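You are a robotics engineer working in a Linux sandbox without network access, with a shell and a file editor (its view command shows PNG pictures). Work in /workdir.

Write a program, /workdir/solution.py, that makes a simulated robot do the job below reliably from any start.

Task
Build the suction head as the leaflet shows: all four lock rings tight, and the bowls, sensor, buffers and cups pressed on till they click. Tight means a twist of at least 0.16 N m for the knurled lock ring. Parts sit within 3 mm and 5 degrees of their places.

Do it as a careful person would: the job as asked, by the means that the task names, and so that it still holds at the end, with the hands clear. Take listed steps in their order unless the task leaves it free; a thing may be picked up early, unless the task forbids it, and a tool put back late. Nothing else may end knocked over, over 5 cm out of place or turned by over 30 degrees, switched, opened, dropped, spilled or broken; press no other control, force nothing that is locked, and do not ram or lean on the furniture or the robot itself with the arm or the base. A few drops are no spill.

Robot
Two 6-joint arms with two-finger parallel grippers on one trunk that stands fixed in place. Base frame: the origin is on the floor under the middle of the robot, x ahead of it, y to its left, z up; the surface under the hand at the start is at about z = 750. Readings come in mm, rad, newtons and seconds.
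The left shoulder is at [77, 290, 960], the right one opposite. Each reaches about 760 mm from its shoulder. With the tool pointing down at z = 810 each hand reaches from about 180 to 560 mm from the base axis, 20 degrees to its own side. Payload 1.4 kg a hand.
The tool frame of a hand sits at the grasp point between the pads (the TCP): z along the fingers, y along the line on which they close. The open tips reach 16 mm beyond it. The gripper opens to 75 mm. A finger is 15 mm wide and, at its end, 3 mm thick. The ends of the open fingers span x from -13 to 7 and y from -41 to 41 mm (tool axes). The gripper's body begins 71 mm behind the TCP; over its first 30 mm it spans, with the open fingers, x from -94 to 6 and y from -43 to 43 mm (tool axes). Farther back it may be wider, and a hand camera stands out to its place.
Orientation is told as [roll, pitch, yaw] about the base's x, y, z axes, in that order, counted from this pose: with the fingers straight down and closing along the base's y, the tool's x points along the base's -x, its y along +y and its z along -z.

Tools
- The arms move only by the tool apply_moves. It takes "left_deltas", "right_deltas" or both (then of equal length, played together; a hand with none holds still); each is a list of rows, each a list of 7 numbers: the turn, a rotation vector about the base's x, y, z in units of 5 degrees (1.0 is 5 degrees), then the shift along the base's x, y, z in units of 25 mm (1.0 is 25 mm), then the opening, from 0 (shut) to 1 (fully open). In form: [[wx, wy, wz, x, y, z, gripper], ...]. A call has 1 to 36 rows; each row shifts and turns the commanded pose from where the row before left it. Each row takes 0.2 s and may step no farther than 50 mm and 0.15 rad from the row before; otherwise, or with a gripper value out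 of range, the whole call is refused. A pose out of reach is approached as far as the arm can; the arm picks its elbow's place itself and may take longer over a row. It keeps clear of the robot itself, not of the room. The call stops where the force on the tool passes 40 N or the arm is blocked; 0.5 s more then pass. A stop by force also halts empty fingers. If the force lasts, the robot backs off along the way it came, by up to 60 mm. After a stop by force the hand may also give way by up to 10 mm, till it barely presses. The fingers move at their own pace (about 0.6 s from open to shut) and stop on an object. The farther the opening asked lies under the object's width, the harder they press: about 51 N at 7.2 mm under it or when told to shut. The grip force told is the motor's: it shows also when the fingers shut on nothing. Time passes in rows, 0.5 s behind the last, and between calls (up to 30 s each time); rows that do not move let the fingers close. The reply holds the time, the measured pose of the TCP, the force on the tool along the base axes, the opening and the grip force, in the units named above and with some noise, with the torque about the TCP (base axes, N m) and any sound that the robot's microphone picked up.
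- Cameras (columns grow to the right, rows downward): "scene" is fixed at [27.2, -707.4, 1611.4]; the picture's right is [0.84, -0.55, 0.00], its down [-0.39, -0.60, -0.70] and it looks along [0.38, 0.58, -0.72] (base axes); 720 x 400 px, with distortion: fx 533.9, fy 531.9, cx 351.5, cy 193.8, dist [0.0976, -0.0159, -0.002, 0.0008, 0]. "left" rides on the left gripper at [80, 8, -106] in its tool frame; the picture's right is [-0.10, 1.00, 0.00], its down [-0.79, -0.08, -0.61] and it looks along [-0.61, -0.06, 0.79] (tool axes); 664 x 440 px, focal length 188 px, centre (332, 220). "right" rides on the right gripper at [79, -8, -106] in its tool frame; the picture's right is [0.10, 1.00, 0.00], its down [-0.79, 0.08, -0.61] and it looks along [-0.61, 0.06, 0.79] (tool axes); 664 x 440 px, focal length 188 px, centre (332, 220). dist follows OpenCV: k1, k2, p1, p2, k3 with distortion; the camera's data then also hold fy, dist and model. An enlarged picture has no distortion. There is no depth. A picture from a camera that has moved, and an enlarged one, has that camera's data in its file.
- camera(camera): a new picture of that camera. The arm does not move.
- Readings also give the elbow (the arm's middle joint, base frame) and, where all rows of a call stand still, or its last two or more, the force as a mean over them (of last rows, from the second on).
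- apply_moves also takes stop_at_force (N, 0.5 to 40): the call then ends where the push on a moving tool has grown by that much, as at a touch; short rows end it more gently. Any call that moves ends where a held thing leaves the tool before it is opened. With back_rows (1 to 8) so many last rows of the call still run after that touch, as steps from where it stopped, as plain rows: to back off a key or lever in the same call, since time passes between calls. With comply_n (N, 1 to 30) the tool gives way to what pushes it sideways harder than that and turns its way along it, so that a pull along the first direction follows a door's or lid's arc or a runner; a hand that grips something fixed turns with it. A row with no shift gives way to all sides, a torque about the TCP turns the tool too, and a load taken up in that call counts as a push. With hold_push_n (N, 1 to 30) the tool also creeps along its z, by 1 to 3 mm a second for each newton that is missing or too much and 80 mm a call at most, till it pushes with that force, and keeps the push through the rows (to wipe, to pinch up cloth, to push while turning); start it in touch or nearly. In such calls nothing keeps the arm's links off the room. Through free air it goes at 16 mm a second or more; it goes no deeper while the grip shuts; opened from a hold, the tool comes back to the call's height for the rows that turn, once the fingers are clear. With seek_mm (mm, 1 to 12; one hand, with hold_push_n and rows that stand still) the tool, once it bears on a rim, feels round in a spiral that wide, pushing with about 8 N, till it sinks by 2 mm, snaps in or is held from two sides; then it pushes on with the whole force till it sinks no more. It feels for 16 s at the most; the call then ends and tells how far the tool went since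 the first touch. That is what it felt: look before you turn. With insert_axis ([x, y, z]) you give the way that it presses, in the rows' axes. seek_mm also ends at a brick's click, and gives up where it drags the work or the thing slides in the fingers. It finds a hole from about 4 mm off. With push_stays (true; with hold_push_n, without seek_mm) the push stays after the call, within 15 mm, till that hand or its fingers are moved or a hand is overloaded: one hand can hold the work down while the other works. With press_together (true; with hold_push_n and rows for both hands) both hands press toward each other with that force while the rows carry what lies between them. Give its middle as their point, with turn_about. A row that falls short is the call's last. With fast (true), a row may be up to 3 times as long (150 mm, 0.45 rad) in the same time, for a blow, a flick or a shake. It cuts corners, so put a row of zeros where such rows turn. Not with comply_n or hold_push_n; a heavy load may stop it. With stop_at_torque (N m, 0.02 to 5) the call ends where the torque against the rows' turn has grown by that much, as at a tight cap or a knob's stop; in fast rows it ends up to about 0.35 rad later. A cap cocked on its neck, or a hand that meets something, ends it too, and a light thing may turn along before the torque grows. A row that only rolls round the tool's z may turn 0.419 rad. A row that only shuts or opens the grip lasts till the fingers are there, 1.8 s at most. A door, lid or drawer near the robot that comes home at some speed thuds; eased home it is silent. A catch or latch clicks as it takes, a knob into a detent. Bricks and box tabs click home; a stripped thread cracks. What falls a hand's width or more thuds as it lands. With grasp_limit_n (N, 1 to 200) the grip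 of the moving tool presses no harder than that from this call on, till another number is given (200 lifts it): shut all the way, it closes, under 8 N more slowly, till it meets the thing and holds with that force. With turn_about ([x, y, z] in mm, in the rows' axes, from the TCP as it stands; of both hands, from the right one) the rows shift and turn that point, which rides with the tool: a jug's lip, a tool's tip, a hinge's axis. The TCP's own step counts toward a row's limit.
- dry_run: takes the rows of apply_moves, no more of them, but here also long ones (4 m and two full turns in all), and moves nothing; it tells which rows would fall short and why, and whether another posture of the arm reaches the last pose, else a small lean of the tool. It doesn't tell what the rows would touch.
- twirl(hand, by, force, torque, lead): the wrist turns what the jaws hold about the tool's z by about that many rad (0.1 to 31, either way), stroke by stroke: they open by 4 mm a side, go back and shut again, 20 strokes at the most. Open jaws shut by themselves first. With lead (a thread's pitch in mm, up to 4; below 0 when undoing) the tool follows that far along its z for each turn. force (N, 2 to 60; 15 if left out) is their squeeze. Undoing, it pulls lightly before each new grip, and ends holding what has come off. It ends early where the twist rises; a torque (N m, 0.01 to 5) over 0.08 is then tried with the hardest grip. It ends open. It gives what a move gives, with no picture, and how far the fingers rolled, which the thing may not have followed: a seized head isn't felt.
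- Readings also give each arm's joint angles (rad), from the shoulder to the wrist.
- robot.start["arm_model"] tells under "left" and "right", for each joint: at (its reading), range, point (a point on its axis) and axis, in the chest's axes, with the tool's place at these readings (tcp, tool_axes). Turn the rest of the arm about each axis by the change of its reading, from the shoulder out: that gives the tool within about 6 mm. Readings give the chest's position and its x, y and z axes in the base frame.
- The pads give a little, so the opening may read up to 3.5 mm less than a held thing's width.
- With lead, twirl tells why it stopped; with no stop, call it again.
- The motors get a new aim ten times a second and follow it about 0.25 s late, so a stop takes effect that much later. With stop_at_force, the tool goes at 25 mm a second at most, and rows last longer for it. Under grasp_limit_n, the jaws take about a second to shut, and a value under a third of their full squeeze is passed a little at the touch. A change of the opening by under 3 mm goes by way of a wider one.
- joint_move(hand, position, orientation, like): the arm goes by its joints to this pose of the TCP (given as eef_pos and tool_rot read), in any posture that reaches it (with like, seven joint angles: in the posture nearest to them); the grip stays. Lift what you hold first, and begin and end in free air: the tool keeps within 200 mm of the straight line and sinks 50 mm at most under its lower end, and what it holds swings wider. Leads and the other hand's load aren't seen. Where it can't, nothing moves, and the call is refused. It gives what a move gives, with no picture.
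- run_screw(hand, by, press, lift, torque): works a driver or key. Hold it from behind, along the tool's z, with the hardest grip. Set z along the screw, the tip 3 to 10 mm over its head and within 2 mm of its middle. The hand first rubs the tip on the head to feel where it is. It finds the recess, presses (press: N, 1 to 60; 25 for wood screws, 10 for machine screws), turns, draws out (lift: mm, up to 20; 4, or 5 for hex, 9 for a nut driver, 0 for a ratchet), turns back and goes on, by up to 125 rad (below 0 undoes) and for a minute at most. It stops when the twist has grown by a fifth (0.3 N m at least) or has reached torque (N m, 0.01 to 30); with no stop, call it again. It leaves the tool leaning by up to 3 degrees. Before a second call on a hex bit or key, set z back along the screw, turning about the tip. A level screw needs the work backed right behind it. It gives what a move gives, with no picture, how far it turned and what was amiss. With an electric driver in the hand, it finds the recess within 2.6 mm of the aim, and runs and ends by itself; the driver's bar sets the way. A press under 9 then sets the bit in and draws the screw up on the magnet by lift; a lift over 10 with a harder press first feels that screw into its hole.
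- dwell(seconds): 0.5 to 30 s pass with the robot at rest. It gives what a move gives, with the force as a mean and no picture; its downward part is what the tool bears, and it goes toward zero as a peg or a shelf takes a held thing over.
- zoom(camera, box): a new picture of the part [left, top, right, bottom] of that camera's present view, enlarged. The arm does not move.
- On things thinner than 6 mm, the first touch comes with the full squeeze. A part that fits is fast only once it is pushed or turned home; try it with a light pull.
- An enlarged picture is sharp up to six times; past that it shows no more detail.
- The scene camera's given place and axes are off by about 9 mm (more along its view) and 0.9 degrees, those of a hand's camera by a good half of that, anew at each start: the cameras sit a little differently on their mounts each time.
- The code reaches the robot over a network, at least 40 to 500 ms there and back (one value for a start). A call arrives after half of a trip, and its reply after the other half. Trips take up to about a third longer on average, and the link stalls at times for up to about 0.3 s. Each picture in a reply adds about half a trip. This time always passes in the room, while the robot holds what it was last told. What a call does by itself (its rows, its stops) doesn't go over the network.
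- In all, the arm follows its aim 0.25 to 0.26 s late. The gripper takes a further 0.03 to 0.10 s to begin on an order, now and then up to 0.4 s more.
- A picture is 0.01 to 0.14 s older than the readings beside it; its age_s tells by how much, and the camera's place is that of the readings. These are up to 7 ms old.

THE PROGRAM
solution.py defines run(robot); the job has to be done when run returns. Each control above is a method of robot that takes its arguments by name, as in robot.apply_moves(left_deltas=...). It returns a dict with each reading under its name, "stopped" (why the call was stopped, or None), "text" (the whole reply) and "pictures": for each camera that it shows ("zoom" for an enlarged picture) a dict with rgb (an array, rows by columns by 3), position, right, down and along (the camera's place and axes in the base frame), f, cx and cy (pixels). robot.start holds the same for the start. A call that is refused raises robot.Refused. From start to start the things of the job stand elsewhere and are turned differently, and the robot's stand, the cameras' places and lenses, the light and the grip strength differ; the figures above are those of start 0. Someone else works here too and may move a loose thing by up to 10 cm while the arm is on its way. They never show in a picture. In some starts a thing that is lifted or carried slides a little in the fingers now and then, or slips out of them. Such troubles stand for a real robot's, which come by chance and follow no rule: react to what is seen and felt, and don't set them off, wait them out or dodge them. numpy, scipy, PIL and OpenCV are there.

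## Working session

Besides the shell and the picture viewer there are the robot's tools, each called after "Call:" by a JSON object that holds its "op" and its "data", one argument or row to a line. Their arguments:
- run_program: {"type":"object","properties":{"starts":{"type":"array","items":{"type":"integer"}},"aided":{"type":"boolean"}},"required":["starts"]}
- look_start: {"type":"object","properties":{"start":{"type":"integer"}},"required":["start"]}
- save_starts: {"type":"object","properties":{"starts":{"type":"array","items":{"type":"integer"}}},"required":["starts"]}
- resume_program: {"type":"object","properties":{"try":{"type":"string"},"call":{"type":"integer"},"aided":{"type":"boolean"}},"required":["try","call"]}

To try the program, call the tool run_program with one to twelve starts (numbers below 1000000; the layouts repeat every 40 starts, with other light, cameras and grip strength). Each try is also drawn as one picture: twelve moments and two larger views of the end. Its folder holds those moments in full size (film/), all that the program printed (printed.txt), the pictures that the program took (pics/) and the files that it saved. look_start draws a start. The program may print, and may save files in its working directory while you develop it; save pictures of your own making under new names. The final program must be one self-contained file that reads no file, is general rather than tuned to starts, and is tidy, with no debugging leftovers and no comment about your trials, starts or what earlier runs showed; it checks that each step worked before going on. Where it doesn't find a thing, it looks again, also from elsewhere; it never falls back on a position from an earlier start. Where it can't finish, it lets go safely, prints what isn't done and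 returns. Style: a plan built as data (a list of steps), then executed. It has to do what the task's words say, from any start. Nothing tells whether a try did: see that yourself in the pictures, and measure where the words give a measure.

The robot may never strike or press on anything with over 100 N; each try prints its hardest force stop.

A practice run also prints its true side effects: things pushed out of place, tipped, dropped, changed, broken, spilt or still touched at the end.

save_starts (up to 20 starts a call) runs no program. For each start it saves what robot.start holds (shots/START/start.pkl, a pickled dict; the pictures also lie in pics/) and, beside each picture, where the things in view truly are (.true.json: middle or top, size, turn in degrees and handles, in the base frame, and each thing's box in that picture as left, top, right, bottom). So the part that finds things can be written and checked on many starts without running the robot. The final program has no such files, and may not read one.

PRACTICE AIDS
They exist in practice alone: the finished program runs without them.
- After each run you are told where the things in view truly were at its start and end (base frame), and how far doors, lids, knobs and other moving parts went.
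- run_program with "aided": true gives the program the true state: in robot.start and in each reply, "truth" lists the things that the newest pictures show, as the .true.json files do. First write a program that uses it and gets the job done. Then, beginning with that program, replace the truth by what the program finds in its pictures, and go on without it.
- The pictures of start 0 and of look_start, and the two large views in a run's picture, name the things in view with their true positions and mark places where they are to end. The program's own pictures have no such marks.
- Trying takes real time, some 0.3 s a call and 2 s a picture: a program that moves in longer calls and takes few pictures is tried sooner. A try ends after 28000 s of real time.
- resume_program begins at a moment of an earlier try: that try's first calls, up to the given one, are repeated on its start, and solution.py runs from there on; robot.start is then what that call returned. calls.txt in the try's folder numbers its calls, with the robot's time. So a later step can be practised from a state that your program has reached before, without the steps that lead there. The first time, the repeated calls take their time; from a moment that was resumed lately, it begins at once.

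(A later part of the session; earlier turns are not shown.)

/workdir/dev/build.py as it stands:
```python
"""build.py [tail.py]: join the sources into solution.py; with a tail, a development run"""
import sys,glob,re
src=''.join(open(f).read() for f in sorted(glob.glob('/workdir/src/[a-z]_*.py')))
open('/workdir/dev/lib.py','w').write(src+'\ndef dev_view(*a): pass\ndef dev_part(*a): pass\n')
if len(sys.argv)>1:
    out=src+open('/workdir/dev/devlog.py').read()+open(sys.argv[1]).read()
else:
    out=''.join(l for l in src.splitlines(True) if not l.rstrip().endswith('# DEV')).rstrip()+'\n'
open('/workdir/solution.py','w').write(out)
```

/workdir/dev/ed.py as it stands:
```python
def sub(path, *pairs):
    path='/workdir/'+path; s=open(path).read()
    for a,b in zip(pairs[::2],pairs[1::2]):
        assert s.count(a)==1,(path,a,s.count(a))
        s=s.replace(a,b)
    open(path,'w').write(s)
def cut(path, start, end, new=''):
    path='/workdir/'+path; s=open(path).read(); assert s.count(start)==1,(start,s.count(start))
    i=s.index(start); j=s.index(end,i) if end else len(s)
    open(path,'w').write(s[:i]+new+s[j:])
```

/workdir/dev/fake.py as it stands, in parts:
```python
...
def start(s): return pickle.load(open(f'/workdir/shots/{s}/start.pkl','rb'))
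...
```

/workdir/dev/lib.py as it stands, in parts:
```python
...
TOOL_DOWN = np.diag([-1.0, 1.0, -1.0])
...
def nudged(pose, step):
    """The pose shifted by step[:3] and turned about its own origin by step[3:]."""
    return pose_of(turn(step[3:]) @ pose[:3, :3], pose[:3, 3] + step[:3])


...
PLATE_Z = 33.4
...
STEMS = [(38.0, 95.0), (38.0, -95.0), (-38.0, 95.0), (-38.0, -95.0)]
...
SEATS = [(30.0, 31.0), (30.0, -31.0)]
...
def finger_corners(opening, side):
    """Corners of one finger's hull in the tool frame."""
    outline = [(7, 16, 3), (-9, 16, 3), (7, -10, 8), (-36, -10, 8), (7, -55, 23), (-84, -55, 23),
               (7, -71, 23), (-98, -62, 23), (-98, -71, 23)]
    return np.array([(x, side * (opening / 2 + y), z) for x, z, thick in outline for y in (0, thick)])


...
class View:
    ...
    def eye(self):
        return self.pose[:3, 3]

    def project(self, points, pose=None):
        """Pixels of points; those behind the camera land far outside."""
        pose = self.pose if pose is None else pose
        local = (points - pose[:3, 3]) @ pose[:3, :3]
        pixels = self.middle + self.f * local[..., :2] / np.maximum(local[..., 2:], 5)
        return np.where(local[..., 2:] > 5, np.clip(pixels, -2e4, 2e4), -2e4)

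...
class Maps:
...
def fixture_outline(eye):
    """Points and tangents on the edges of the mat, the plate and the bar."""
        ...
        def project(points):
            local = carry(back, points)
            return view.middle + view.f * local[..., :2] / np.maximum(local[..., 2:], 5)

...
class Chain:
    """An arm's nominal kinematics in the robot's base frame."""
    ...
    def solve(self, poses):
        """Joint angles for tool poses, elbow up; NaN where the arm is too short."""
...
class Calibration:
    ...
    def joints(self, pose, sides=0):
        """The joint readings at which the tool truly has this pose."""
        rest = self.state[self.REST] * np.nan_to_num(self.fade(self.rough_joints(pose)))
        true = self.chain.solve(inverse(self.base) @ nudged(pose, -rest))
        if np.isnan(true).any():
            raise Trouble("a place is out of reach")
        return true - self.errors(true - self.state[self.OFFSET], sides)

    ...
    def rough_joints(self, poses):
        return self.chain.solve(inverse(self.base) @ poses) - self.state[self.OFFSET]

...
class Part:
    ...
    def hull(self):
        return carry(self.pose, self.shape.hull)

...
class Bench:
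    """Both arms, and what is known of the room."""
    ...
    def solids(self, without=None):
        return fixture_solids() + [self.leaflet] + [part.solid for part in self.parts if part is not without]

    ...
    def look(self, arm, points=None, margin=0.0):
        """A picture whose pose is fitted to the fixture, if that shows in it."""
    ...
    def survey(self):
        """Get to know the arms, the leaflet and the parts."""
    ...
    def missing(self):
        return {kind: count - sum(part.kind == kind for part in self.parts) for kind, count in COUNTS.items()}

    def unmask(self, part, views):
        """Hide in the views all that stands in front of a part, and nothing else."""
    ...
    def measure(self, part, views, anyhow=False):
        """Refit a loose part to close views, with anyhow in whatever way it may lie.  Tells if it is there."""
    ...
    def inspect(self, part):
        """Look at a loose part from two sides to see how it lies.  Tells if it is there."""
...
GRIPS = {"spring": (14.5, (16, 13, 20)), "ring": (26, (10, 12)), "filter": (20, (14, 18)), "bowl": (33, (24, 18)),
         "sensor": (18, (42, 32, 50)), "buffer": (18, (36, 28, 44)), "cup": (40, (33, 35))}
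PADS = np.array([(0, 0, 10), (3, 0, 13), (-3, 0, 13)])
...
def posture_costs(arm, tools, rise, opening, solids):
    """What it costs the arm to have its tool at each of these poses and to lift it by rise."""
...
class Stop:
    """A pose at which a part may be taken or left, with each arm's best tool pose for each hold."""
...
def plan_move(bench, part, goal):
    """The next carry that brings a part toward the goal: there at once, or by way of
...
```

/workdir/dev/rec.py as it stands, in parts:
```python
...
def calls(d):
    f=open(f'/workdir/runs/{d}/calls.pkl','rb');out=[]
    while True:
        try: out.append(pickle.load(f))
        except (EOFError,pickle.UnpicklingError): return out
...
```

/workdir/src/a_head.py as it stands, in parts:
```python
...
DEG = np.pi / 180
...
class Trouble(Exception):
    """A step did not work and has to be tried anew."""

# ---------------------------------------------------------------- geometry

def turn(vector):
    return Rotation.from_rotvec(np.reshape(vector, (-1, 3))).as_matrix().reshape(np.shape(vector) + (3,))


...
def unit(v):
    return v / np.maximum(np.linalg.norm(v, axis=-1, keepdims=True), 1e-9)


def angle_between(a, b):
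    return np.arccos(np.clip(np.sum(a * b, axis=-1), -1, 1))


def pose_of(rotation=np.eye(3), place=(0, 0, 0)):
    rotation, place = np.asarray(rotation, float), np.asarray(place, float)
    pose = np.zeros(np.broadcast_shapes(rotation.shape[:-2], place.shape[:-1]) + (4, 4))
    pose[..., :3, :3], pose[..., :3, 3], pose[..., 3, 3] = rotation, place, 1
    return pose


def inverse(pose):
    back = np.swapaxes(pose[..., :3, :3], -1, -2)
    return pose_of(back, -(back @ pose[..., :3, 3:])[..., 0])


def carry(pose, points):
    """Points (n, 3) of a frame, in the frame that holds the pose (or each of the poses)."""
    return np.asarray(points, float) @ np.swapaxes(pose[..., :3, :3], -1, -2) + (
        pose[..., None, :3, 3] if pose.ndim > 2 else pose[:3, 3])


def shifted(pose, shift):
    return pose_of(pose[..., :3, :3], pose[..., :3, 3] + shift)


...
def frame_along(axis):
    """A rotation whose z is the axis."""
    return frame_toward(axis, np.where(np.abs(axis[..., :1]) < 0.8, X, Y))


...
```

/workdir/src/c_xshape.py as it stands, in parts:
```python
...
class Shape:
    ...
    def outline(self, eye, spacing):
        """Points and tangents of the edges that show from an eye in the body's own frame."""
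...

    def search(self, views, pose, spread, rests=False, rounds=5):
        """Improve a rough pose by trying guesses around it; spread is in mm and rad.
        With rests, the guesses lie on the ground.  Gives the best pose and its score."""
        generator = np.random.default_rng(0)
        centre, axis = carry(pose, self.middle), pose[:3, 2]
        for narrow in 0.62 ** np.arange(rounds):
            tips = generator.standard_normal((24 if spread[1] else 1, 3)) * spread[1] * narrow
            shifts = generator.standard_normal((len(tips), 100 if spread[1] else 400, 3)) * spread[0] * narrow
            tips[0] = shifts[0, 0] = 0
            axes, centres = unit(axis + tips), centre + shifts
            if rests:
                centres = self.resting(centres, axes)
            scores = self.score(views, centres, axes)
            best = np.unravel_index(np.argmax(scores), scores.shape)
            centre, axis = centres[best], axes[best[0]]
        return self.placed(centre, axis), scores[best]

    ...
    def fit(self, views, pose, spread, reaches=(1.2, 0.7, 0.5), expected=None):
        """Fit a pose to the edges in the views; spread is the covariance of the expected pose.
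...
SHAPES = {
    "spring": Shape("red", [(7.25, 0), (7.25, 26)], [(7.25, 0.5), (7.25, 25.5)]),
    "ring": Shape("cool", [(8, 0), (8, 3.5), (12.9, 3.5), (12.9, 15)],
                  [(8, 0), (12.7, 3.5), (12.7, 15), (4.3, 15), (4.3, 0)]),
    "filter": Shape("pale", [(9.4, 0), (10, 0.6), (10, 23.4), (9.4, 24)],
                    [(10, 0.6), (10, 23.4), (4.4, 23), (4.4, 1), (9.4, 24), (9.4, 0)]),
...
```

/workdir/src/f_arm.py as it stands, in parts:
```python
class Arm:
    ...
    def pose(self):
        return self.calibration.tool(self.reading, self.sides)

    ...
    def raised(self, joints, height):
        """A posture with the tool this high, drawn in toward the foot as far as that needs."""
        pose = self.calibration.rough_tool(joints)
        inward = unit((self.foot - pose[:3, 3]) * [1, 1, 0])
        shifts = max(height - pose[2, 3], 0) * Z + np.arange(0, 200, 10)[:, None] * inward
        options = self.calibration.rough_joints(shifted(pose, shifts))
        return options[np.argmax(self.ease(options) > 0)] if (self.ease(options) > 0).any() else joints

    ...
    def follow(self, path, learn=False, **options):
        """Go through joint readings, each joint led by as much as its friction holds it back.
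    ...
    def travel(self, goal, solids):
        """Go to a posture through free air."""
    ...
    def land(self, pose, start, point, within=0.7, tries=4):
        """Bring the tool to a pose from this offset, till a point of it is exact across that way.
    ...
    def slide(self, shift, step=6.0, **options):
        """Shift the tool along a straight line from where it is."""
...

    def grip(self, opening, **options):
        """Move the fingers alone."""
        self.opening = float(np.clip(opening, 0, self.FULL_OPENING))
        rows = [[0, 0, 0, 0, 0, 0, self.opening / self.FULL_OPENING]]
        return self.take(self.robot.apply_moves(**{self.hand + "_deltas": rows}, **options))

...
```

```bash
cd /workdir/dev && cat > ../src/i_hands.py <<'EOF'
# ---------------------------------------------------------------- handling

def pick(bench, part, goal):
    """Take a loose part up for its next carry toward the goal.  Gives where that carry ends."""
    for _ in range(4):
        if not (part.plain or bench.inspect(part)):
            raise Lost(part)
        move = plan_move(bench, part, goal)
        arm, part.pose = move.arm, move.start.pose
        print('pick', part.kind, part.middle, arm.hand, 'tilt %.0f cost %.1f' % (np.degrees(np.arctan2(-move.hold[0, 2], -move.hold[2, 2])), move.cost), 'direct' if move.end is goal else move.end.pose[:3, 2:].T.ravel())  # DEV
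        arm.opening = move.start.opening
        bench.travel(arm, arm.raised(arm.calibration.rough_joints(move.tool), max(move.tool[2, 3] + 45, 85)))
        bench.look(arm)
        part.plain = bench.measure(part, [bench.look(arm, part.middle, 45)])
        if part.plain and np.linalg.norm(part.pose[:3, 3] - move.start.pose[:3, 3]) < 7:
            break
    else:
        raise Trouble(f"the {part.kind} is not seen at one place")
    for attempt in range(3):
        tool = moved_with(move.tool, move.start.pose, part.pose)
        above = part.hull[:, 2].max() + 4 - carry(tool, finger_corners(arm.opening, 1))[:, 2].min()
        if not attempt:
            arm.follow([arm.calibration.joints(shifted(tool, (above + 14) * Z))])
        arm.land(shifted(tool, above * Z), 10 * Z, PADS[0], 1.2, 3)
        arm.descend(tool[2, 3])
        seen = bench.measure(part, [bench.look(arm, part.middle, 36)])
        miss = carry(inverse(arm.pose), carry(moved_with(move.tool, move.start.pose, part.pose), PADS[0])) - PADS[0]
        print('  at part', miss)  # DEV
        if seen and (np.abs(miss) < np.array([2.5, 1.8, 2.5]) + 0.7 * attempt).all():
            break
        arm.slide((above + 10) * Z)
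        if not seen:
            part.plain = False
            raise Trouble(f"the {part.kind} is not between the fingers")
    else:
        raise Trouble(f"the fingers do not get around the {part.kind}")
    hold = inverse(arm.pose) @ part.pose
    arm.grip(0)
    arm.held, arm.hold = part, pose_of(frame_along(unit(hold[:3, 2] * [1, 0, 1])), hold[:3, 3] * [1, 0, 1])
    print('  width', arm.width)  # DEV
    arm.slide(25 * Z)
    arm.rise(60)
    check_hold(bench, arm, bench.look(arm, carry(arm.pose @ arm.hold, part.shape.hull), 12))
    return arm, move.end


def moved_with(tool, before, after):
    """A tool pose that keeps its place on a part whose foot and axis have changed."""
    return pose_of(turn(np.cross(before[:3, 2], after[:3, 2])) @ tool[:3, :3],
                   after[:3, 3] + turn(np.cross(before[:3, 2], after[:3, 2])) @ (tool[:3, 3] - before[:3, 3]))


def check_hold(bench, arm, view):
    """Measure anew how the held part sits in the fingers."""
    part, shape = arm.held, arm.held.shape
    tool = view.pose @ inverse(arm.calibration.mount)
    part.pose = expected = tool @ arm.hold
    bench.unmask(part, [view])
    frame = np.kron(np.eye(2), tool[:3, :3])
    spread = frame @ np.diag([1.0, 0.4, 1.0, 0.012, 0.035, 0.012]) ** 2 @ frame.T
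    part.pose, _, share = shape.fit([view], expected, spread)
    score = part.score([view])
    slid, better = shape.search([view], expected, (4.0, 10 * DEG), rounds=6, across=tool[:3, 1])
    if better > score + 0.07:
        part.pose, _, share = shape.fit([view], slid, spread)
    print('  hold', round(score, 2), round(better, 2), round(share, 2), 'w %.1f' % arm.width, frame.T @ np.r_[part.pose[:3, 3] - expected[:3, 3], np.cross(expected[:3, 2], part.axis) * 57])  # DEV
    dev_part([view], shape, part.pose, 'hold')  # DEV
    arm.hold = inverse(tool) @ part.pose


def bring(bench, arm, foot, seat, rise):
    """Carry the held part upright over a place and hold its foot exactly at that point."""
    part = arm.held
    frames = turn(np.arange(48)[:, None] * 7.5 * DEG * Z)
    tools = pose_of(frames, [*foot[:2], seat]) @ inverse(arm.hold)
    costs = posture_costs(arm, tools, rise, GRIPS[part.kind][0] + 8, bench.solids(part))
    if costs.min() == np.inf:
        raise Trouble(f"the {part.kind} cannot be brought to its place as it is held")
    wanted = pose_of(frames[np.argmin(costs)], foot)
    bench.travel(arm, arm.raised(arm.calibration.rough_joints(shifted(wanted, 14 * Z) @ inverse(arm.hold)), 0))
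    bench.look(arm)
    for attempt in range(4):
        held = carry(arm.pose @ arm.hold, part.shape.hull)
        check_hold(bench, arm, bench.look(arm, np.r_[held, [foot, [*foot[:2], PLATE_Z]]], 22))
        miss = carry(arm.pose, arm.hold[:3, 3]) - foot
        print('  over', miss, (arm.pose @ arm.hold)[:2, 2] * 57)  # DEV
        if attempt and np.hypot(*miss[:2]) < 0.6 + 0.3 * attempt:
            return
        wanted = moved_with(arm.pose @ arm.hold, arm.pose @ arm.hold, wanted) if attempt else wanted
        arm.land(wanted @ inverse(arm.hold), 9 * Z, arm.hold[:3, 3])


EOF
python3 - <<'EOF'
from ed import *
sub('src/a_head.py','''# ---------------------------------------------------------------- geometry''','''class Lost(Trouble):
    """A part is not where it was last seen."""

    def __init__(self, part):
        super().__init__(f"the {part.kind} is gone from its place")
        self.part = part


# ---------------------------------------------------------------- geometry''')
sub('src/c_xshape.py','rests=False, rounds=5):','rests=False, rounds=5, across=np.zeros(3)):',
'''        With rests, the guesses lie on the ground.  Gives the best pose and its score."""''','''        With rests, the guesses lie on the ground; none is moved along across.
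        Gives the best pose and its score."""''',
'''            axes, centres = unit(axis + tips), centre + shifts
''','''            plane = np.eye(3) - np.outer(across, across)
            axes, centres = unit(axis + tips @ plane), centre + shifts @ plane
''')
sub('src/f_arm.py','''    def grip(self, opening''','''    def descend(self, height):
        """Lower the tool straight to a height."""
        self.slide((height - self.pose[2, 3]) * Z)
        if self.pose[2, 3] > height + 1.5:
            self.slide((height - self.pose[2, 3]) * Z)

    def rise(self, height):
        """Lift the hand till its fingertips and what they hold are at this height."""
        points = np.r_[finger_corners(self.width, 1), finger_corners(self.width, -1)]
        points = np.r_[points, carry(self.hold, self.held.shape.hull)] if self.held else points
        lift = height - carry(self.pose, points)[:, 2].min()
        if lift > 2:
            heights = self.pose[2, 3] + np.linspace(0, lift, int(lift / 20) + 2)
            path = np.array([self.raised(self.reading, z) for z in heights])
            self.follow(path[1:])

    def grip(self, opening''',
'''        shifts = max(height - pose[2, 3], 0) * Z''','''        shifts = max(height - self.calibration.tool(joints, self.sides)[2, 3], 0) * Z''')
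sub('src/i_hands.py','''arm.raised(arm.calibration.rough_joints(shifted(wanted, 14 * Z) @ inverse(arm.hold)), 0))''','''arm.calibration.joints(shifted(wanted, 14 * Z) @ inverse(arm.hold)))''',
'''arm.raised(arm.calibration.rough_joints(move.tool), max(''','''arm.raised(arm.calibration.joints(move.tool), max(''',
'''        wanted = moved_with(arm.pose @ arm.hold, arm.pose @ arm.hold, wanted) if attempt else wanted
        arm.land(wanted @ inverse(arm.hold), 9 * Z, arm.hold[:3, 3])''','''        arm.land(moved_with(arm.pose, arm.pose @ arm.hold, wanted), 9 * Z, arm.hold[:3, 3])''')
cut('src/i_hands.py','''    return pose_of(turn(np.cross(before''','''def check_hold''','''    across = np.cross(before[:3, 2], after[:3, 2])
    rotation = turn(unit(across) * angle_between(before[:3, 2], after[:3, 2]))
    return pose_of(rotation @ tool[:3, :3], after[:3, 3] + rotation @ (tool[:3, 3] - before[:3, 3]))


''')
open('devlog.py','a').write('''
import os
DEV = dict(views=[], k=0)
def dev_view(arm, view):
    view.n = REC.n
    DEV['views'].append(dict(n=REC.n, tag='wide' if view.f < 200 else 'zoom', hand=arm.hand, pose=view.pose, located=view.located, tool=arm.pose, mount=arm.calibration.mount, width=arm.width, reading=arm.reading, sides=arm.sides))
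    pickle.dump(DEV['views'], open('views.pkl', 'wb'))
    if hasattr(view, 'share') and (not view.located or view.share < 0.6 or view.chi > 30): print('    view', REC.n, view.located, 'f %.0f share %.2f chi %.0f' % (view.f, view.share, view.chi), view.step * [1, 1, 1, 57, 57, 57])
def dev_part(views, shape, pose, tag):
    os.makedirs('fits', exist_ok=True); kind = [k for k in SHAPES if SHAPES[k] is shape][0]
    for v in views:
        im = np.clip(255 * (v.rgb / 255.) ** 0.7 * (1 - 0.25 * (v.hidden[..., None] > 0)), 0, 255).astype(np.uint8)
        p = np.r_[carry(pose, shape.outline(carry(inverse(pose), v.eye), 1.5)[0])]
        for pts, col in ((p, (0, 255, 0)), (fixture_outline(v.eye)[0], (255, 0, 255))):
            for u in v.project(pts):
                if abs(u).max() < 2000: cv2.circle(im, tuple(np.round(u * 8).astype(int).tolist()), 8, col, -1, cv2.LINE_AA, 3)
        cv2.putText(im, '%d %s' % (v.n, tag), (5, 18), 0, 0.6, (255, 255, 0), 2)
        cv2.imwrite('fits/%04d_%s_%s.jpg' % (v.n, tag, kind), im[..., ::-1], [cv2.IMWRITE_JPEG_QUALITY, 85])
    pickle.dump((tag, kind, [v.n for v in views], pose), open('fits.pkl', 'ab'))
class _P(pickle.Pickler):
    def persistent_id(s, o): return 'robot' if isinstance(o, Recorder) else None
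class _U(pickle.Unpickler):
    def persistent_load(s, i): return REC
    def find_class(s, m, n): return globals()[n] if n in ('Bench', 'Arm', 'Chain', 'Calibration', 'Part', 'Solid', 'Site', 'Stop') else super().find_class(m, n)
def checkpoint(state, name):
    import copyreg, types
    mod = sys.modules.setdefault(Bench.__module__, types.ModuleType(Bench.__module__))
    for k, v in list(globals().items()):
        if isinstance(v, type): setattr(mod, k, v)
    _P(open('ck_%s.pkl' % name, 'wb')).dump((REC.n, state)); print('CHECKPOINT', name, REC.n)
def restore(run, name):
    REC.n, state = _U(open('/workdir/runs/%s/ck_%s.pkl' % (run, name), 'rb')).load(); return state
def say(tag, r, hand):
    import re
    extra = [l for l in r['text'].splitlines() if not re.match(r'(t|left_\\w[\\w ]*|right_\\w[\\w ]*|chest \\w+):', l)]
    print('  ', tag, REC.n, 't %.1f' % r['t'], 'F', np.array(r[hand + '_force']), 'M', np.array(r[hand + '_ft_torque']), 'w', r[hand + '_gripper_width'], r['stopped'] or '', ' | '.join(extra))
''')
EOF
cat > e3.py <<'EOF'

def foot(arm): return carry(arm.pose, arm.hold[:3, 3])
def nearest(bench, kind, p): return min((q for q in bench.parts if q.kind == kind and not q.fitted), key=lambda q: np.linalg.norm(q.middle - p) + 300 * (not q.plain))
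def fetch(bench, kind, xy, mouth, seat):
    part = nearest(bench, kind, np.array([*xy, 0]))
    goal = Stop(bench, part, pose_of(place=[*xy, seat]), mouth - seat + 16, 4)
    arm, end = pick(bench, part, goal); assert end is goal
    bring(bench, arm, np.array([*xy, mouth + 3]), seat, mouth - seat + 16)
    return arm, part
def letgo(bench, arm, part, up):
    part.pose = arm.pose @ arm.hold; part.fitted = True; arm.held = None
    say('open', arm.grip(GRIPS[part.kind][0] + 8), arm.hand); arm.slide(up * Z)
    v = bench.look(arm, part.middle, 45); bench.unmask(part, [v])
    P, sc = part.shape.search([v], pose_of(place=part.pose[:3, 3]), (3, 0), rounds=6); P, _, sh = part.shape.fit([v], P, np.diag([1, 1, 3, .01, .01, .01]) ** 2); dev_part([v], part.shape, P, 'end'); print('  ended', sc, sh, P[:3, 3] - PLATE_Z * Z); part.pose = P
def main(robot):
    bench = Bench(robot); bench.survey(); print(bench.missing())
    for p in bench.parts: print(p.kind, p.middle, p.axis, p.plain)
    checkpoint(bench, 'survey')
    for xy in (STEMS[3], STEMS[2]):
        arm, part = fetch(bench, 'spring', xy, PLATE_Z + 64, PLATE_Z)
        for d in (12, 12, 45):
            arm.slide(-d * Z); say('down %s' % foot(arm), arm.reply, arm.hand)
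        letgo(bench, arm, part, 60)
    arm, part = fetch(bench, 'filter', SEATS[1], PLATE_Z + 20, PLATE_Z + 6)
    for d in (10, 10):
        arm.slide(-d * Z); say('down %s' % foot(arm), arm.reply, arm.hand)
    letgo(bench, arm, part, 50)
    checkpoint(bench, 'springs')
    arm, part = fetch(bench, 'ring', STEMS[3], PLATE_Z + 64, PLATE_Z + 40)
    for d in (10, 10, 5, 5):
        arm.slide(-d * Z); say('down %s' % foot(arm), arm.reply, arm.hand)
    checkpoint((bench, arm, part), 'ring')
    letgo(bench, arm, part, 40)
EOF
python3 build.py e3.py
```

```text
(no output)
```

Call:
{"op": "run_program", "data": {
  "starts": [5,6]
}}

```text
start 5: the program ran to its end; ended at 72 s after 58 calls; force stops 0; side effects: sh spring3 is still touched; picture: runs/014_start5/film.png
truly, at the start (base frame, mm): coil spring middle [234.0, 337.0, 775.0], turned 80.0 degrees; coil spring middle [352.0, 431.0, 763.0], turned 55.0 degrees; coil spring middle [313.0, 288.0, 775.0], turned -127.0 degrees; coil spring middle [299.0, 102.0, 775.0], turned 103.0 degrees; air filter middle [289.0, -56.0, 774.0], turned -105.0 degrees; air filter middle [263.0, 238.0, 774.0], turned -32.0 degrees; knurled lock ring middle [265.0, 153.0, 769.0], turned -28.0 degrees; suction cup middle [200.0, -69.0, 780.0], turned -109.0 degrees; knurled lock ring middle [202.0, 266.0, 769.0], turned -90.0 degrees; suction cup middle [202.0, -250.0, 780.0], turned 101.0 degrees; knurled lock ring middle [355.0, 188.0, 769.0], turned -46.0 degrees; suction cup middle [466.0, -336.0, 780.0], turned 165.0 degrees; knurled lock ring middle [279.0, 361.0, 769.0], turned 38.0 degrees; suction cup middle [471.0, -410.0, 768.0], turned -119.0 degrees; filter bowl middle [270.0, -214.0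, 780.0], turned 38.0 degrees; buffer peg middle [385.0, 240.0, 790.0], turned -38.0 degrees
truly, at the end (base frame, mm): coil spring middle [234.0, 337.0, 775.0], turned 80.0 degrees; coil spring middle [352.0, 431.0, 763.0], turned 55.0 degrees; coil spring middle [313.0, 288.0, 775.0], turned -127.0 degrees; coil spring middle [302.0, 103.0, 836.0], turned 103.0 degrees; air filter middle [289.0, -56.0, 774.0], turned -105.0 degrees; air filter middle [263.0, 238.0, 774.0], turned -32.0 degrees; knurled lock ring middle [265.0, 153.0, 769.0], turned -28.0 degrees; suction cup middle [200.0, -69.0, 780.0], turned -109.0 degrees; knurled lock ring middle [202.0, 266.0, 769.0], turned -90.0 degrees; suction cup middle [202.0, -250.0, 780.0], turned 101.0 degrees; knurled lock ring middle [355.0, 188.0, 769.0], turned -46.0 degrees; suction cup middle [466.0, -336.0, 780.0], turned 165.0 degrees; knurled lock ring middle [279.0, 361.0, 769.0], turned 38.0 degrees; suction cup middle [471.0, -410.0, 768.0], turned -119.0 degrees; filter bowl middle [270.0, -214.0, 780.0], turned 38.0 degrees; buffer peg middle [385.0, 240.0, 790.0], turned -38.0 degrees
wall 142 cpu 10 eat, mouth - seat + 16)
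    ~~~~~^^^^^^^^^^^^^^^^^^^^^^^^^^^^^^^^^^^^^^^^^^^^^^^^^^^^^^^^^^^^^^^^^
  File "solution.py", line 1713, in bring
    raise Trouble(f"the {part.kind} cannot be brought to its place as it is held")
<run_path>.Trouble: the spring cannot be brought to its place as it is held

start 6: the program ran to its end; ended at 74 s after 54 calls; force stops 0; side effects: sh spring0 is still touched; picture: runs/014_start6/film.png
truly, at the start (base frame, mm): coil spring middle [223.0, -42.0, 775.0], turned 154.0 degrees; coil spring middle [367.0, 164.0, 775.0], turned 0.0 degrees; coil spring middle [367.0, 77.0, 775.0], turned 34.0 degrees; coil spring middle [319.0, 292.0, 763.0], turned -19.0 degrees; air filter middle [319.0, 61.0, 774.0], turned -130.0 degrees; air filter middle [198.0, 40.0, 774.0], turned -140.0 degrees; knurled lock ring middle [219.0, 211.0, 769.0], turned 162.0 degrees; suction cup middle [395.0, -437.0, 780.0], turned 40.0 degrees; knurled lock ring middle [345.0, 240.0, 769.0], turned 104.0 degrees; suction cup middle [200.0, -393.0, 780.0], turned 78.0 degrees; knurled lock ring middle [275.0, 274.0, 757.0], turned 37.0 degrees; suction cup middle [343.0, -520.0, 780.0], turned -124.0 degrees; knurled lock ring middle [404.0, 180.0, 769.0], turned 83.0 degrees; suction cup middle [474.0, -395.0, 780.0], turned 75.0 degrees; filter bowl middle [476.0, -337.0, 780.0], turned -79.0 degrees; buffer peg middle [188.0, -216.0, 778.0], turned 96.0 degrees
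truly, at the end (base frame, mm): coil spring middle [224.0, -41.0, 834.0], turned 154.0 degrees; coil spring middle [367.0, 164.0, 775.0], turned 0.0 degrees; coil spring middle [367.0, 77.0, 775.0], turned 34.0 degrees; coil spring middle [319.0, 292.0, 763.0], turned -19.0 degrees; air filter middle [319.0, 61.0, 774.0], turned -130.0 degrees; air filter middle [198.0, 40.0, 774.0], turned -140.0 degrees; knurled lock ring middle [219.0, 211.0, 769.0], turned 162.0 degrees; suction cup middle [395.0, -437.0, 780.0], turned 40.0 degrees; knurled lock ring middle [345.0, 240.0, 769.0], turned 104.0 degrees; suction cup middle [200.0, -393.0, 780.0], turned 78.0 degrees; knurled lock ring middle [275.0, 274.0, 757.0], turned 37.0 degrees; suction cup middle [343.0, -520.0, 780.0], turned -124.0 degrees; knurled lock ring middle [404.0, 180.0, 769.0], turned 83.0 degrees; filter bowl middle [476.0, -337.0, 780.0], turned -79.0 degrees; buffer peg middle [188.0, -216.0, 778.0], turned 96.0 degrees; filter bowl middle [401.0, -295.0, 780.0], turned 177.0 degrees
wall 141 cpu 12 eat, mouth - seat + 16)
    ~~~~~^^^^^^^^^^^^^^^^^^^^^^^^^^^^^^^^^^^^^^^^^^^^^^^^^^^^^^^^^^^^^^^^^
  File "solution.py", line 1713, in bring
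    raise Trouble(f"the {part.kind} cannot be brought to its place as it is held")
<run_path>.Trouble: the spring cannot be brought to its place as it is held
```

```bash
cd /workdir && cat runs/014_start5/dev.txt | head -60 | cut -c1-220; cat > dev/fits.py <<'EOF'
"""fits.py run pattern [first] [count]: tile fit pictures"""
import sys,glob,cv2,numpy as np,re
F=[f for d in sys.argv[1].split(',') for f in sorted(glob.glob(f'/workdir/runs/{d}/fits/*.jpg')) if re.search(sys.argv[2],f.split('/')[-1])]
a=int(sys.argv[3]) if len(sys.argv)>3 else 0;n=int(sys.argv[4]) if len(sys.argv)>4 else 6
print(len(F));I=[cv2.imread(f) for f in F[a:][:n]];c=2 if n<=4 else 3 if n<=9 else 4
while len(I)%c: I.append(I[0]*0)
im=np.vstack([np.hstack(I[i:i+c]) for i in range(0,len(I),c)]);k=min(1,1500/im.shape[1])
cv2.imwrite('/workdir/tmp/a.png',cv2.resize(im,None,fx=k,fy=k,interpolation=cv2.INTER_AREA))
EOF
python3 dev/fits.py 014_start5,014_start6 .
```

```text
fingers 0.8709677419354839 [ 4.15 -0.97 -2.93  0.13 -0.13  0.03]
fingers 0.7166666666666667 [-0.73 -8.11 -2.11  0.39 -0.12  0.22]
  patches 170 
  patches 0 []
{'spring': 0, 'ring': 0, 'filter': 0, 'bowl': 0, 'sensor': 0, 'buffer': 0, 'cup': 0}
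spring [-161.13  332.14   13.  ] [0. 0. 1.] True
spring [-42.77 426.32   1.  ] [0. 0. 1.] False
filter [-131.64  232.68   12.  ] [0. 0. 1.] True
spring [-81.51 282.95  13.  ] [0. 0. 1.] True
cup [  71.87 -341.49   18.  ] [0. 0. 1.] True
ring [-129.53  147.8     7.5 ] [0. 0. 1.] True
buffer [-181.06  102.66   28.  ] [0. 0. 1.] True
ring [-115.84  356.15    7.5 ] [0. 0. 1.] True
filter [-106.07  -60.82   12.  ] [0. 0. 1.] True
spring [-96.09  96.6   13.  ] [0. 0. 1.] True
ring [-39.73 182.58   7.5 ] [0. 0. 1.] True
cup [  76.7  -415.67    6.  ] [0. 0. 1.] False
ring [-193.03  260.74    7.5 ] [0. 0. 1.] False
bowl [  -0.62 -228.74   18.5 ] [0. 0. 1.] True
buffer [ -9.5  234.38  28.  ] [0. 0. 1.] True
bowl [-124.68 -218.86   18.5 ] [0. 0. 1.] True
cup [-195.    -73.41   18.  ] [0. 0. 1.] False
cup [-193.03 -254.55   18.  ] [0. 0. 1.] False
sensor [-141.23 -129.23   30.  ] [0. 0. 1.] False
CHECKPOINT survey 42
pick spring [-96.09  96.6   13.  ] right tilt 10 cost 3.8 direct
  measure spring 0.87 0.55 [-96.06  97.19  -0.9 ] [-0. -0.  1.] moved [ 0.03  0.59 -0.9 ]
  land [ 1.34 -0.18  1.85]
  land [-0.13 -0.23 -0.6 ]
  measure spring 0.87 0.3 [-95.61  97.17  -0.36] [-0. -0.  1.] moved [ 0.44 -0.02  0.54]
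  at part [ 2.79  1.68 -0.69]
  land [-0.3   0.49  1.8 ]
  measure spring 0.88 0.37 [-96.37  97.02  -1.04] [0. 0. 1.] moved [-0.76 -0.15 -0.68]
  at part [1.44 2.13 1.88]
  width 13.8
  hold 0.5 0.81 0.4 w 13.7 [  4.08   0.24 -16.36   0.26 -20.83  -0.05]
Traceback (most recent call last):
  File "solution.py", line 1746, in run
    try: end = main(REC)
               ~~~~^^^^^
  File "solution.py", line 1806, in main
    arm, part = fetch(bench, 'spring', xy, PLATE_Z + 64, PLATE_Z)
                ~~~~~^^^^^^^^^^^^^^^^^^^^^^^^^^^^^^^^^^^^^^^^^^^^
  File "solution.py", line 1794, in fetch
    bring(bench, arm, np.array([*xy, mouth + 3]), seat, mouth - seat + 16)
    ~~~~~^^^^^^^^^^^^^^^^^^^^^^^^^^^^^^^^^^^^^^^^^^^^^^^^^^^^^^^^^^^^^^^^^
  File "solution.py", line 1713, in bring
    raise Trouble(f"the {part.kind} cannot be brought to its place as it is held")
<run_path>.Trouble: the spring cannot be brought to its place as it is held
7
```

View /workdir/tmp/a.png

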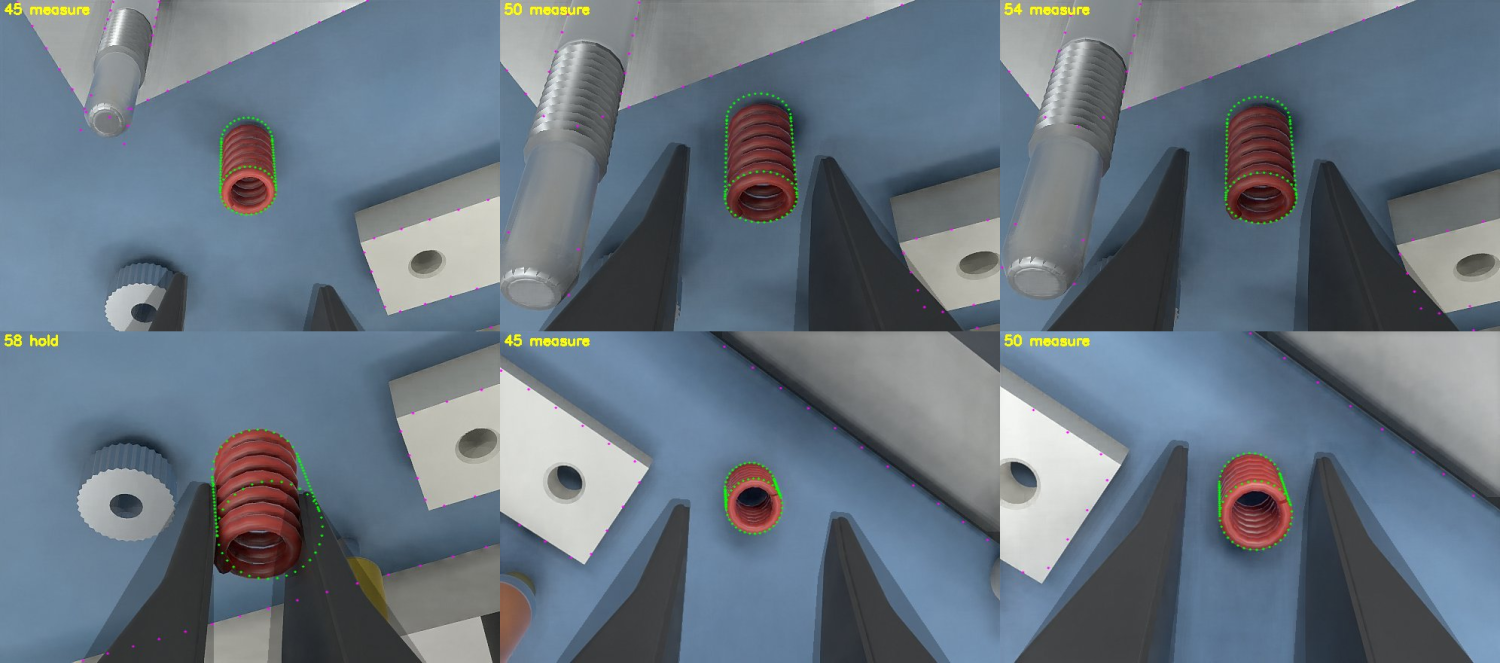

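```bash
cd /workdir/dev && cat > jl.py <<'EOF'
"""jl.py run first last: joint-level log"""
from rec import *
import sys
np.set_printoptions(precision=1,suppress=True,linewidth=220,formatter={'float':lambda x:'%6.1f'%x})
C=calls(sys.argv[1]);a,b=int(sys.argv[2]),int(sys.argv[3]);st=C[0][2]
for h in('left','right'):
    ch=Chain(st,h)
    def pose(r): return pose_of(Rotation.from_euler("xyz", r[h+"_tool_rot"]).as_matrix()@TOOL_DOWN, r[h+"_eef_pos"])
    cmd=pose(st);q0=ch.solve(cmd);c0=q0
    for n,(name,arg,r) in enumerate(C):
        if name=='apply_moves' and h+'_deltas' in arg:
            for row in arg[h+'_deltas']: cmd=nudged(cmd,np.r_[np.array(row[3:6])*25,np.array(row[:3])*5*DEG])
            q=ch.solve(pose(r));c=ch.solve(cmd)
            if a<=n<=b: print(n,h[0],'%2d'%len(arg[h+'_deltas']),'dq',(q-q0)*1000,'lead',(c-q)*1000)
            q0=q;c0=c
EOF
python3 jl.py 014_start5 43 58; python3 jl.py 014_start6 43 58; tail -22 ../runs/014_start6/dev.txt | head -9
```

```text
43 r 27 dq [1289.0  260.6 -192.5  -42.8 -187.5 -1580.6] lead [   4.9    8.1    3.6   -1.8   -8.1    3.0]
46 r  1 dq [   1.5   21.9   44.9  -70.8   -4.9    0.1] lead [   1.2    9.8   11.6   -8.2   -8.5   -6.1]
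47 r  5 dq [   4.5   15.6   30.2  -44.7    2.1   -5.6] lead [   6.3   12.7    6.8   -6.5    2.6   10.7]
48 r  5 dq [   1.1   -0.7   10.9  -11.5   -5.1    7.2] lead [   5.9   15.6   -4.8    5.3    6.4    6.5]
49 r  3 dq [  -0.3   26.3   22.5  -49.1   -0.0    1.7] lead [   0.1   11.1    6.0   -3.5   -0.8   -0.4]
51 r  5 dq [  -3.4  -30.0  -53.9   86.2   -2.0   -1.9] lead [   0.2  -15.0  -15.6    8.8   -4.8   -0.5]
52 r  5 dq [   5.0    4.7   18.0  -22.5    7.0    0.1] lead [   3.4   17.3    3.3   -3.2  -11.9    5.0]
53 r  4 dq [  -2.4   25.9   29.9  -55.7    0.0   -0.4] lead [   1.4   16.6    2.7   -4.3   -2.6    1.0]
55 r  1 dq [  -1.0   -0.6    6.1   -7.4    0.0   -0.7] lead [   2.4   17.3   -3.4    3.0   -2.6    1.7]
56 r  5 dq [  -3.2  -25.6  -44.4   76.1   -1.1   -1.3] lead [   2.2  -21.9   -5.3    2.9   -1.5    1.9]
57 r  3 dq [  -4.8  -33.3  -95.7  130.9    1.1   -5.1] lead [  -2.6  -17.3  -11.4    8.7   -3.7   -0.5]
43 r 22 dq [1565.8 -229.9  788.9 -189.8 -113.3  248.9] lead [   3.4   21.1   -1.2   -3.7   -9.4    4.1]
46 r  1 dq [   2.0   47.8   32.9  -73.3    0.1    6.9] lead [   3.1   19.8   -1.0   -5.3    1.3    2.1]
47 r  5 dq [   1.9   35.1    6.6  -36.0    0.6   -5.5] lead [   3.7   13.5    6.9  -11.6  -11.3    8.1]
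48 r  5 dq [   2.0   -6.9    0.8   -6.8    0.5    8.1] lead [   1.5   19.1    4.7   -7.0  -12.6    2.3]
49 r  4 dq [  -2.7   54.6   18.6  -67.9    0.0   -0.2] lead [   0.3   11.5    4.7   -6.0   -5.3    0.2]
51 r  1 dq [   1.0   -0.4    0.3    0.1    0.0   -0.0] lead [  -0.7   12.0    4.4   -6.1   -5.3    0.2]
52 r  5 dq [  -0.2  -48.5  -23.6   72.2    0.1   -0.2] lead [  -2.2  -15.8   -6.0    5.0   -5.4    0.2]
53 r  2 dq [   0.3  -65.2  -47.5  111.7    0.3    0.4] lead [  -2.7  -14.0  -10.9    9.2   -5.6   -0.5]
CHECKPOINT survey 42
pick spring [-172.1   102.79   13.  ] right tilt -20 cost 3.5 direct
  measure spring 0.92 0.73 [-172.45  103.34   -0.92] [-0. -0.  1.] moved [-0.34  0.56 -0.92]
  land [-1.48 -2.4  -0.58]
  land [-0.88 -0.24  0.07]
  measure spring 0.9 0.66 [-172.45  104.14   -0.42] [-0. -0.  1.] moved [0.   0.8  0.49]
  at part [-1.24  1.04 -2.13]
  width 13.6
  hold 0.79 0.82 0.68 w 13.5 [-0.22  0.61 -0.33  0.14 -1.23  0.05]
```

```bash
cd /workdir/dev && python3 - <<'EOF'
from rec import *
C=calls('014_start5')
for n in (46,47,48,49,53,55,56):
    r=C[n][2];print(n,r['t'],r['right_joint angles'],r['right_eef_pos'],r['right_tool_rot'],r['right_force'])
print(C[55][2]['text'])
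print(np.array(C[48][1]['right_deltas']))
EOF
```

```text
46 58.7 [1.061, 0.895, 0.0, 1.136, 1.122, 1.393, -1.559] [300.7, 102.9, 824.7] [0.012, -0.178, 2.618] [3.0, 3.0, 0.7]
47 60.3 [1.066, 0.911, 0.0, 1.168, 1.075, 1.395, -1.564] [299.1, 103.6, 810.3] [0.012, -0.176, 2.628] [1.5, -0.4, 1.0]
48 61.8 [1.066, 0.909, 0.0, 1.176, 1.065, 1.389, -1.555] [297.5, 103.6, 807.9] [0.012, -0.181, 2.622] [2.4, 1.1, 1.8]
49 63.0 [1.066, 0.935, 0.0, 1.201, 1.014, 1.389, -1.555] [297.9, 104.0, 790.6] [0.012, -0.181, 2.62] [0.9, -0.3, 0.9]
53 67.7 [1.066, 0.935, 0.0, 1.196, 1.023, 1.395, -1.559] [299.0, 103.4, 791.9] [0.014, -0.176, 2.621] [-0.6, 0.9, 1.8]
55 68.9 [1.066, 0.937, 0.0, 1.197, 1.018, 1.395, -1.557] [299.4, 103.1, 790.7] [0.012, -0.176, 2.621] [0.3, 1.3, 2.5]
56 70.5 [1.063, 0.909, 0.0, 1.159, 1.089, 1.395, -1.559] [300.3, 102.0, 813.0] [0.018, -0.177, 2.618] [-2.0, -2.5, -2.3]
t: 68.9
left_eef_pos: [141.4, 524.1, 999.8]
left_tool_rot: [-0.002, 0.011, 1.227]
left_force: [1.2, 2.3, 1.1]
left_mean force: [1.01, 2.17, 0.59]
left_ft_torque: [0.06, 0.01, -0.02]
left_gripper_width: 75.1
left_grasp_force: 0.1
left_joint angles: [-1.223, 0.051, 0.0, 1.698, 1.403, 1.569, 0.003]
left_elbow: [68.7, 330.0, 1224.5]
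right_eef_pos: [299.4, 103.1, 790.7]
right_tool_rot: [0.012, -0.176, 2.621]
right_force: [0.3, 1.3, 2.5]
right_mean force: [0.86, 1.61, 1.94]
right_ft_torque: [0.02, 0.02, 0.01]
right_gripper_width: 13.8
right_grasp_force: 49.8
right_joint angles: [1.066, 0.937, 0.0, 1.197, 1.018, 1.395, -1.557]
right_elbow: [174.8, -95.3, 1116.3]
right joints allow a turn about the tool's z of: [3.665, -0.349]
chest position: [-0.1, 0.1, 960.0]
chest axes: [[1.0, 0.0, 0.0], [0.0, 1.0, 0.0], [0.0, 0.0, 1.0]]
[[ 0.47  0.05 -0.04  0.34  0.11  0.97  0.38]
 [ 0.    0.    0.    0.    0.    0.    0.38]
 [-0.44  0.02  0.01 -0.31 -0.13 -0.81  0.38]
 [-0.04 -0.05  0.   -0.06  0.02 -0.2   0.38]
 [ 0.    0.    0.    0.    0.    0.    0.38]]
```

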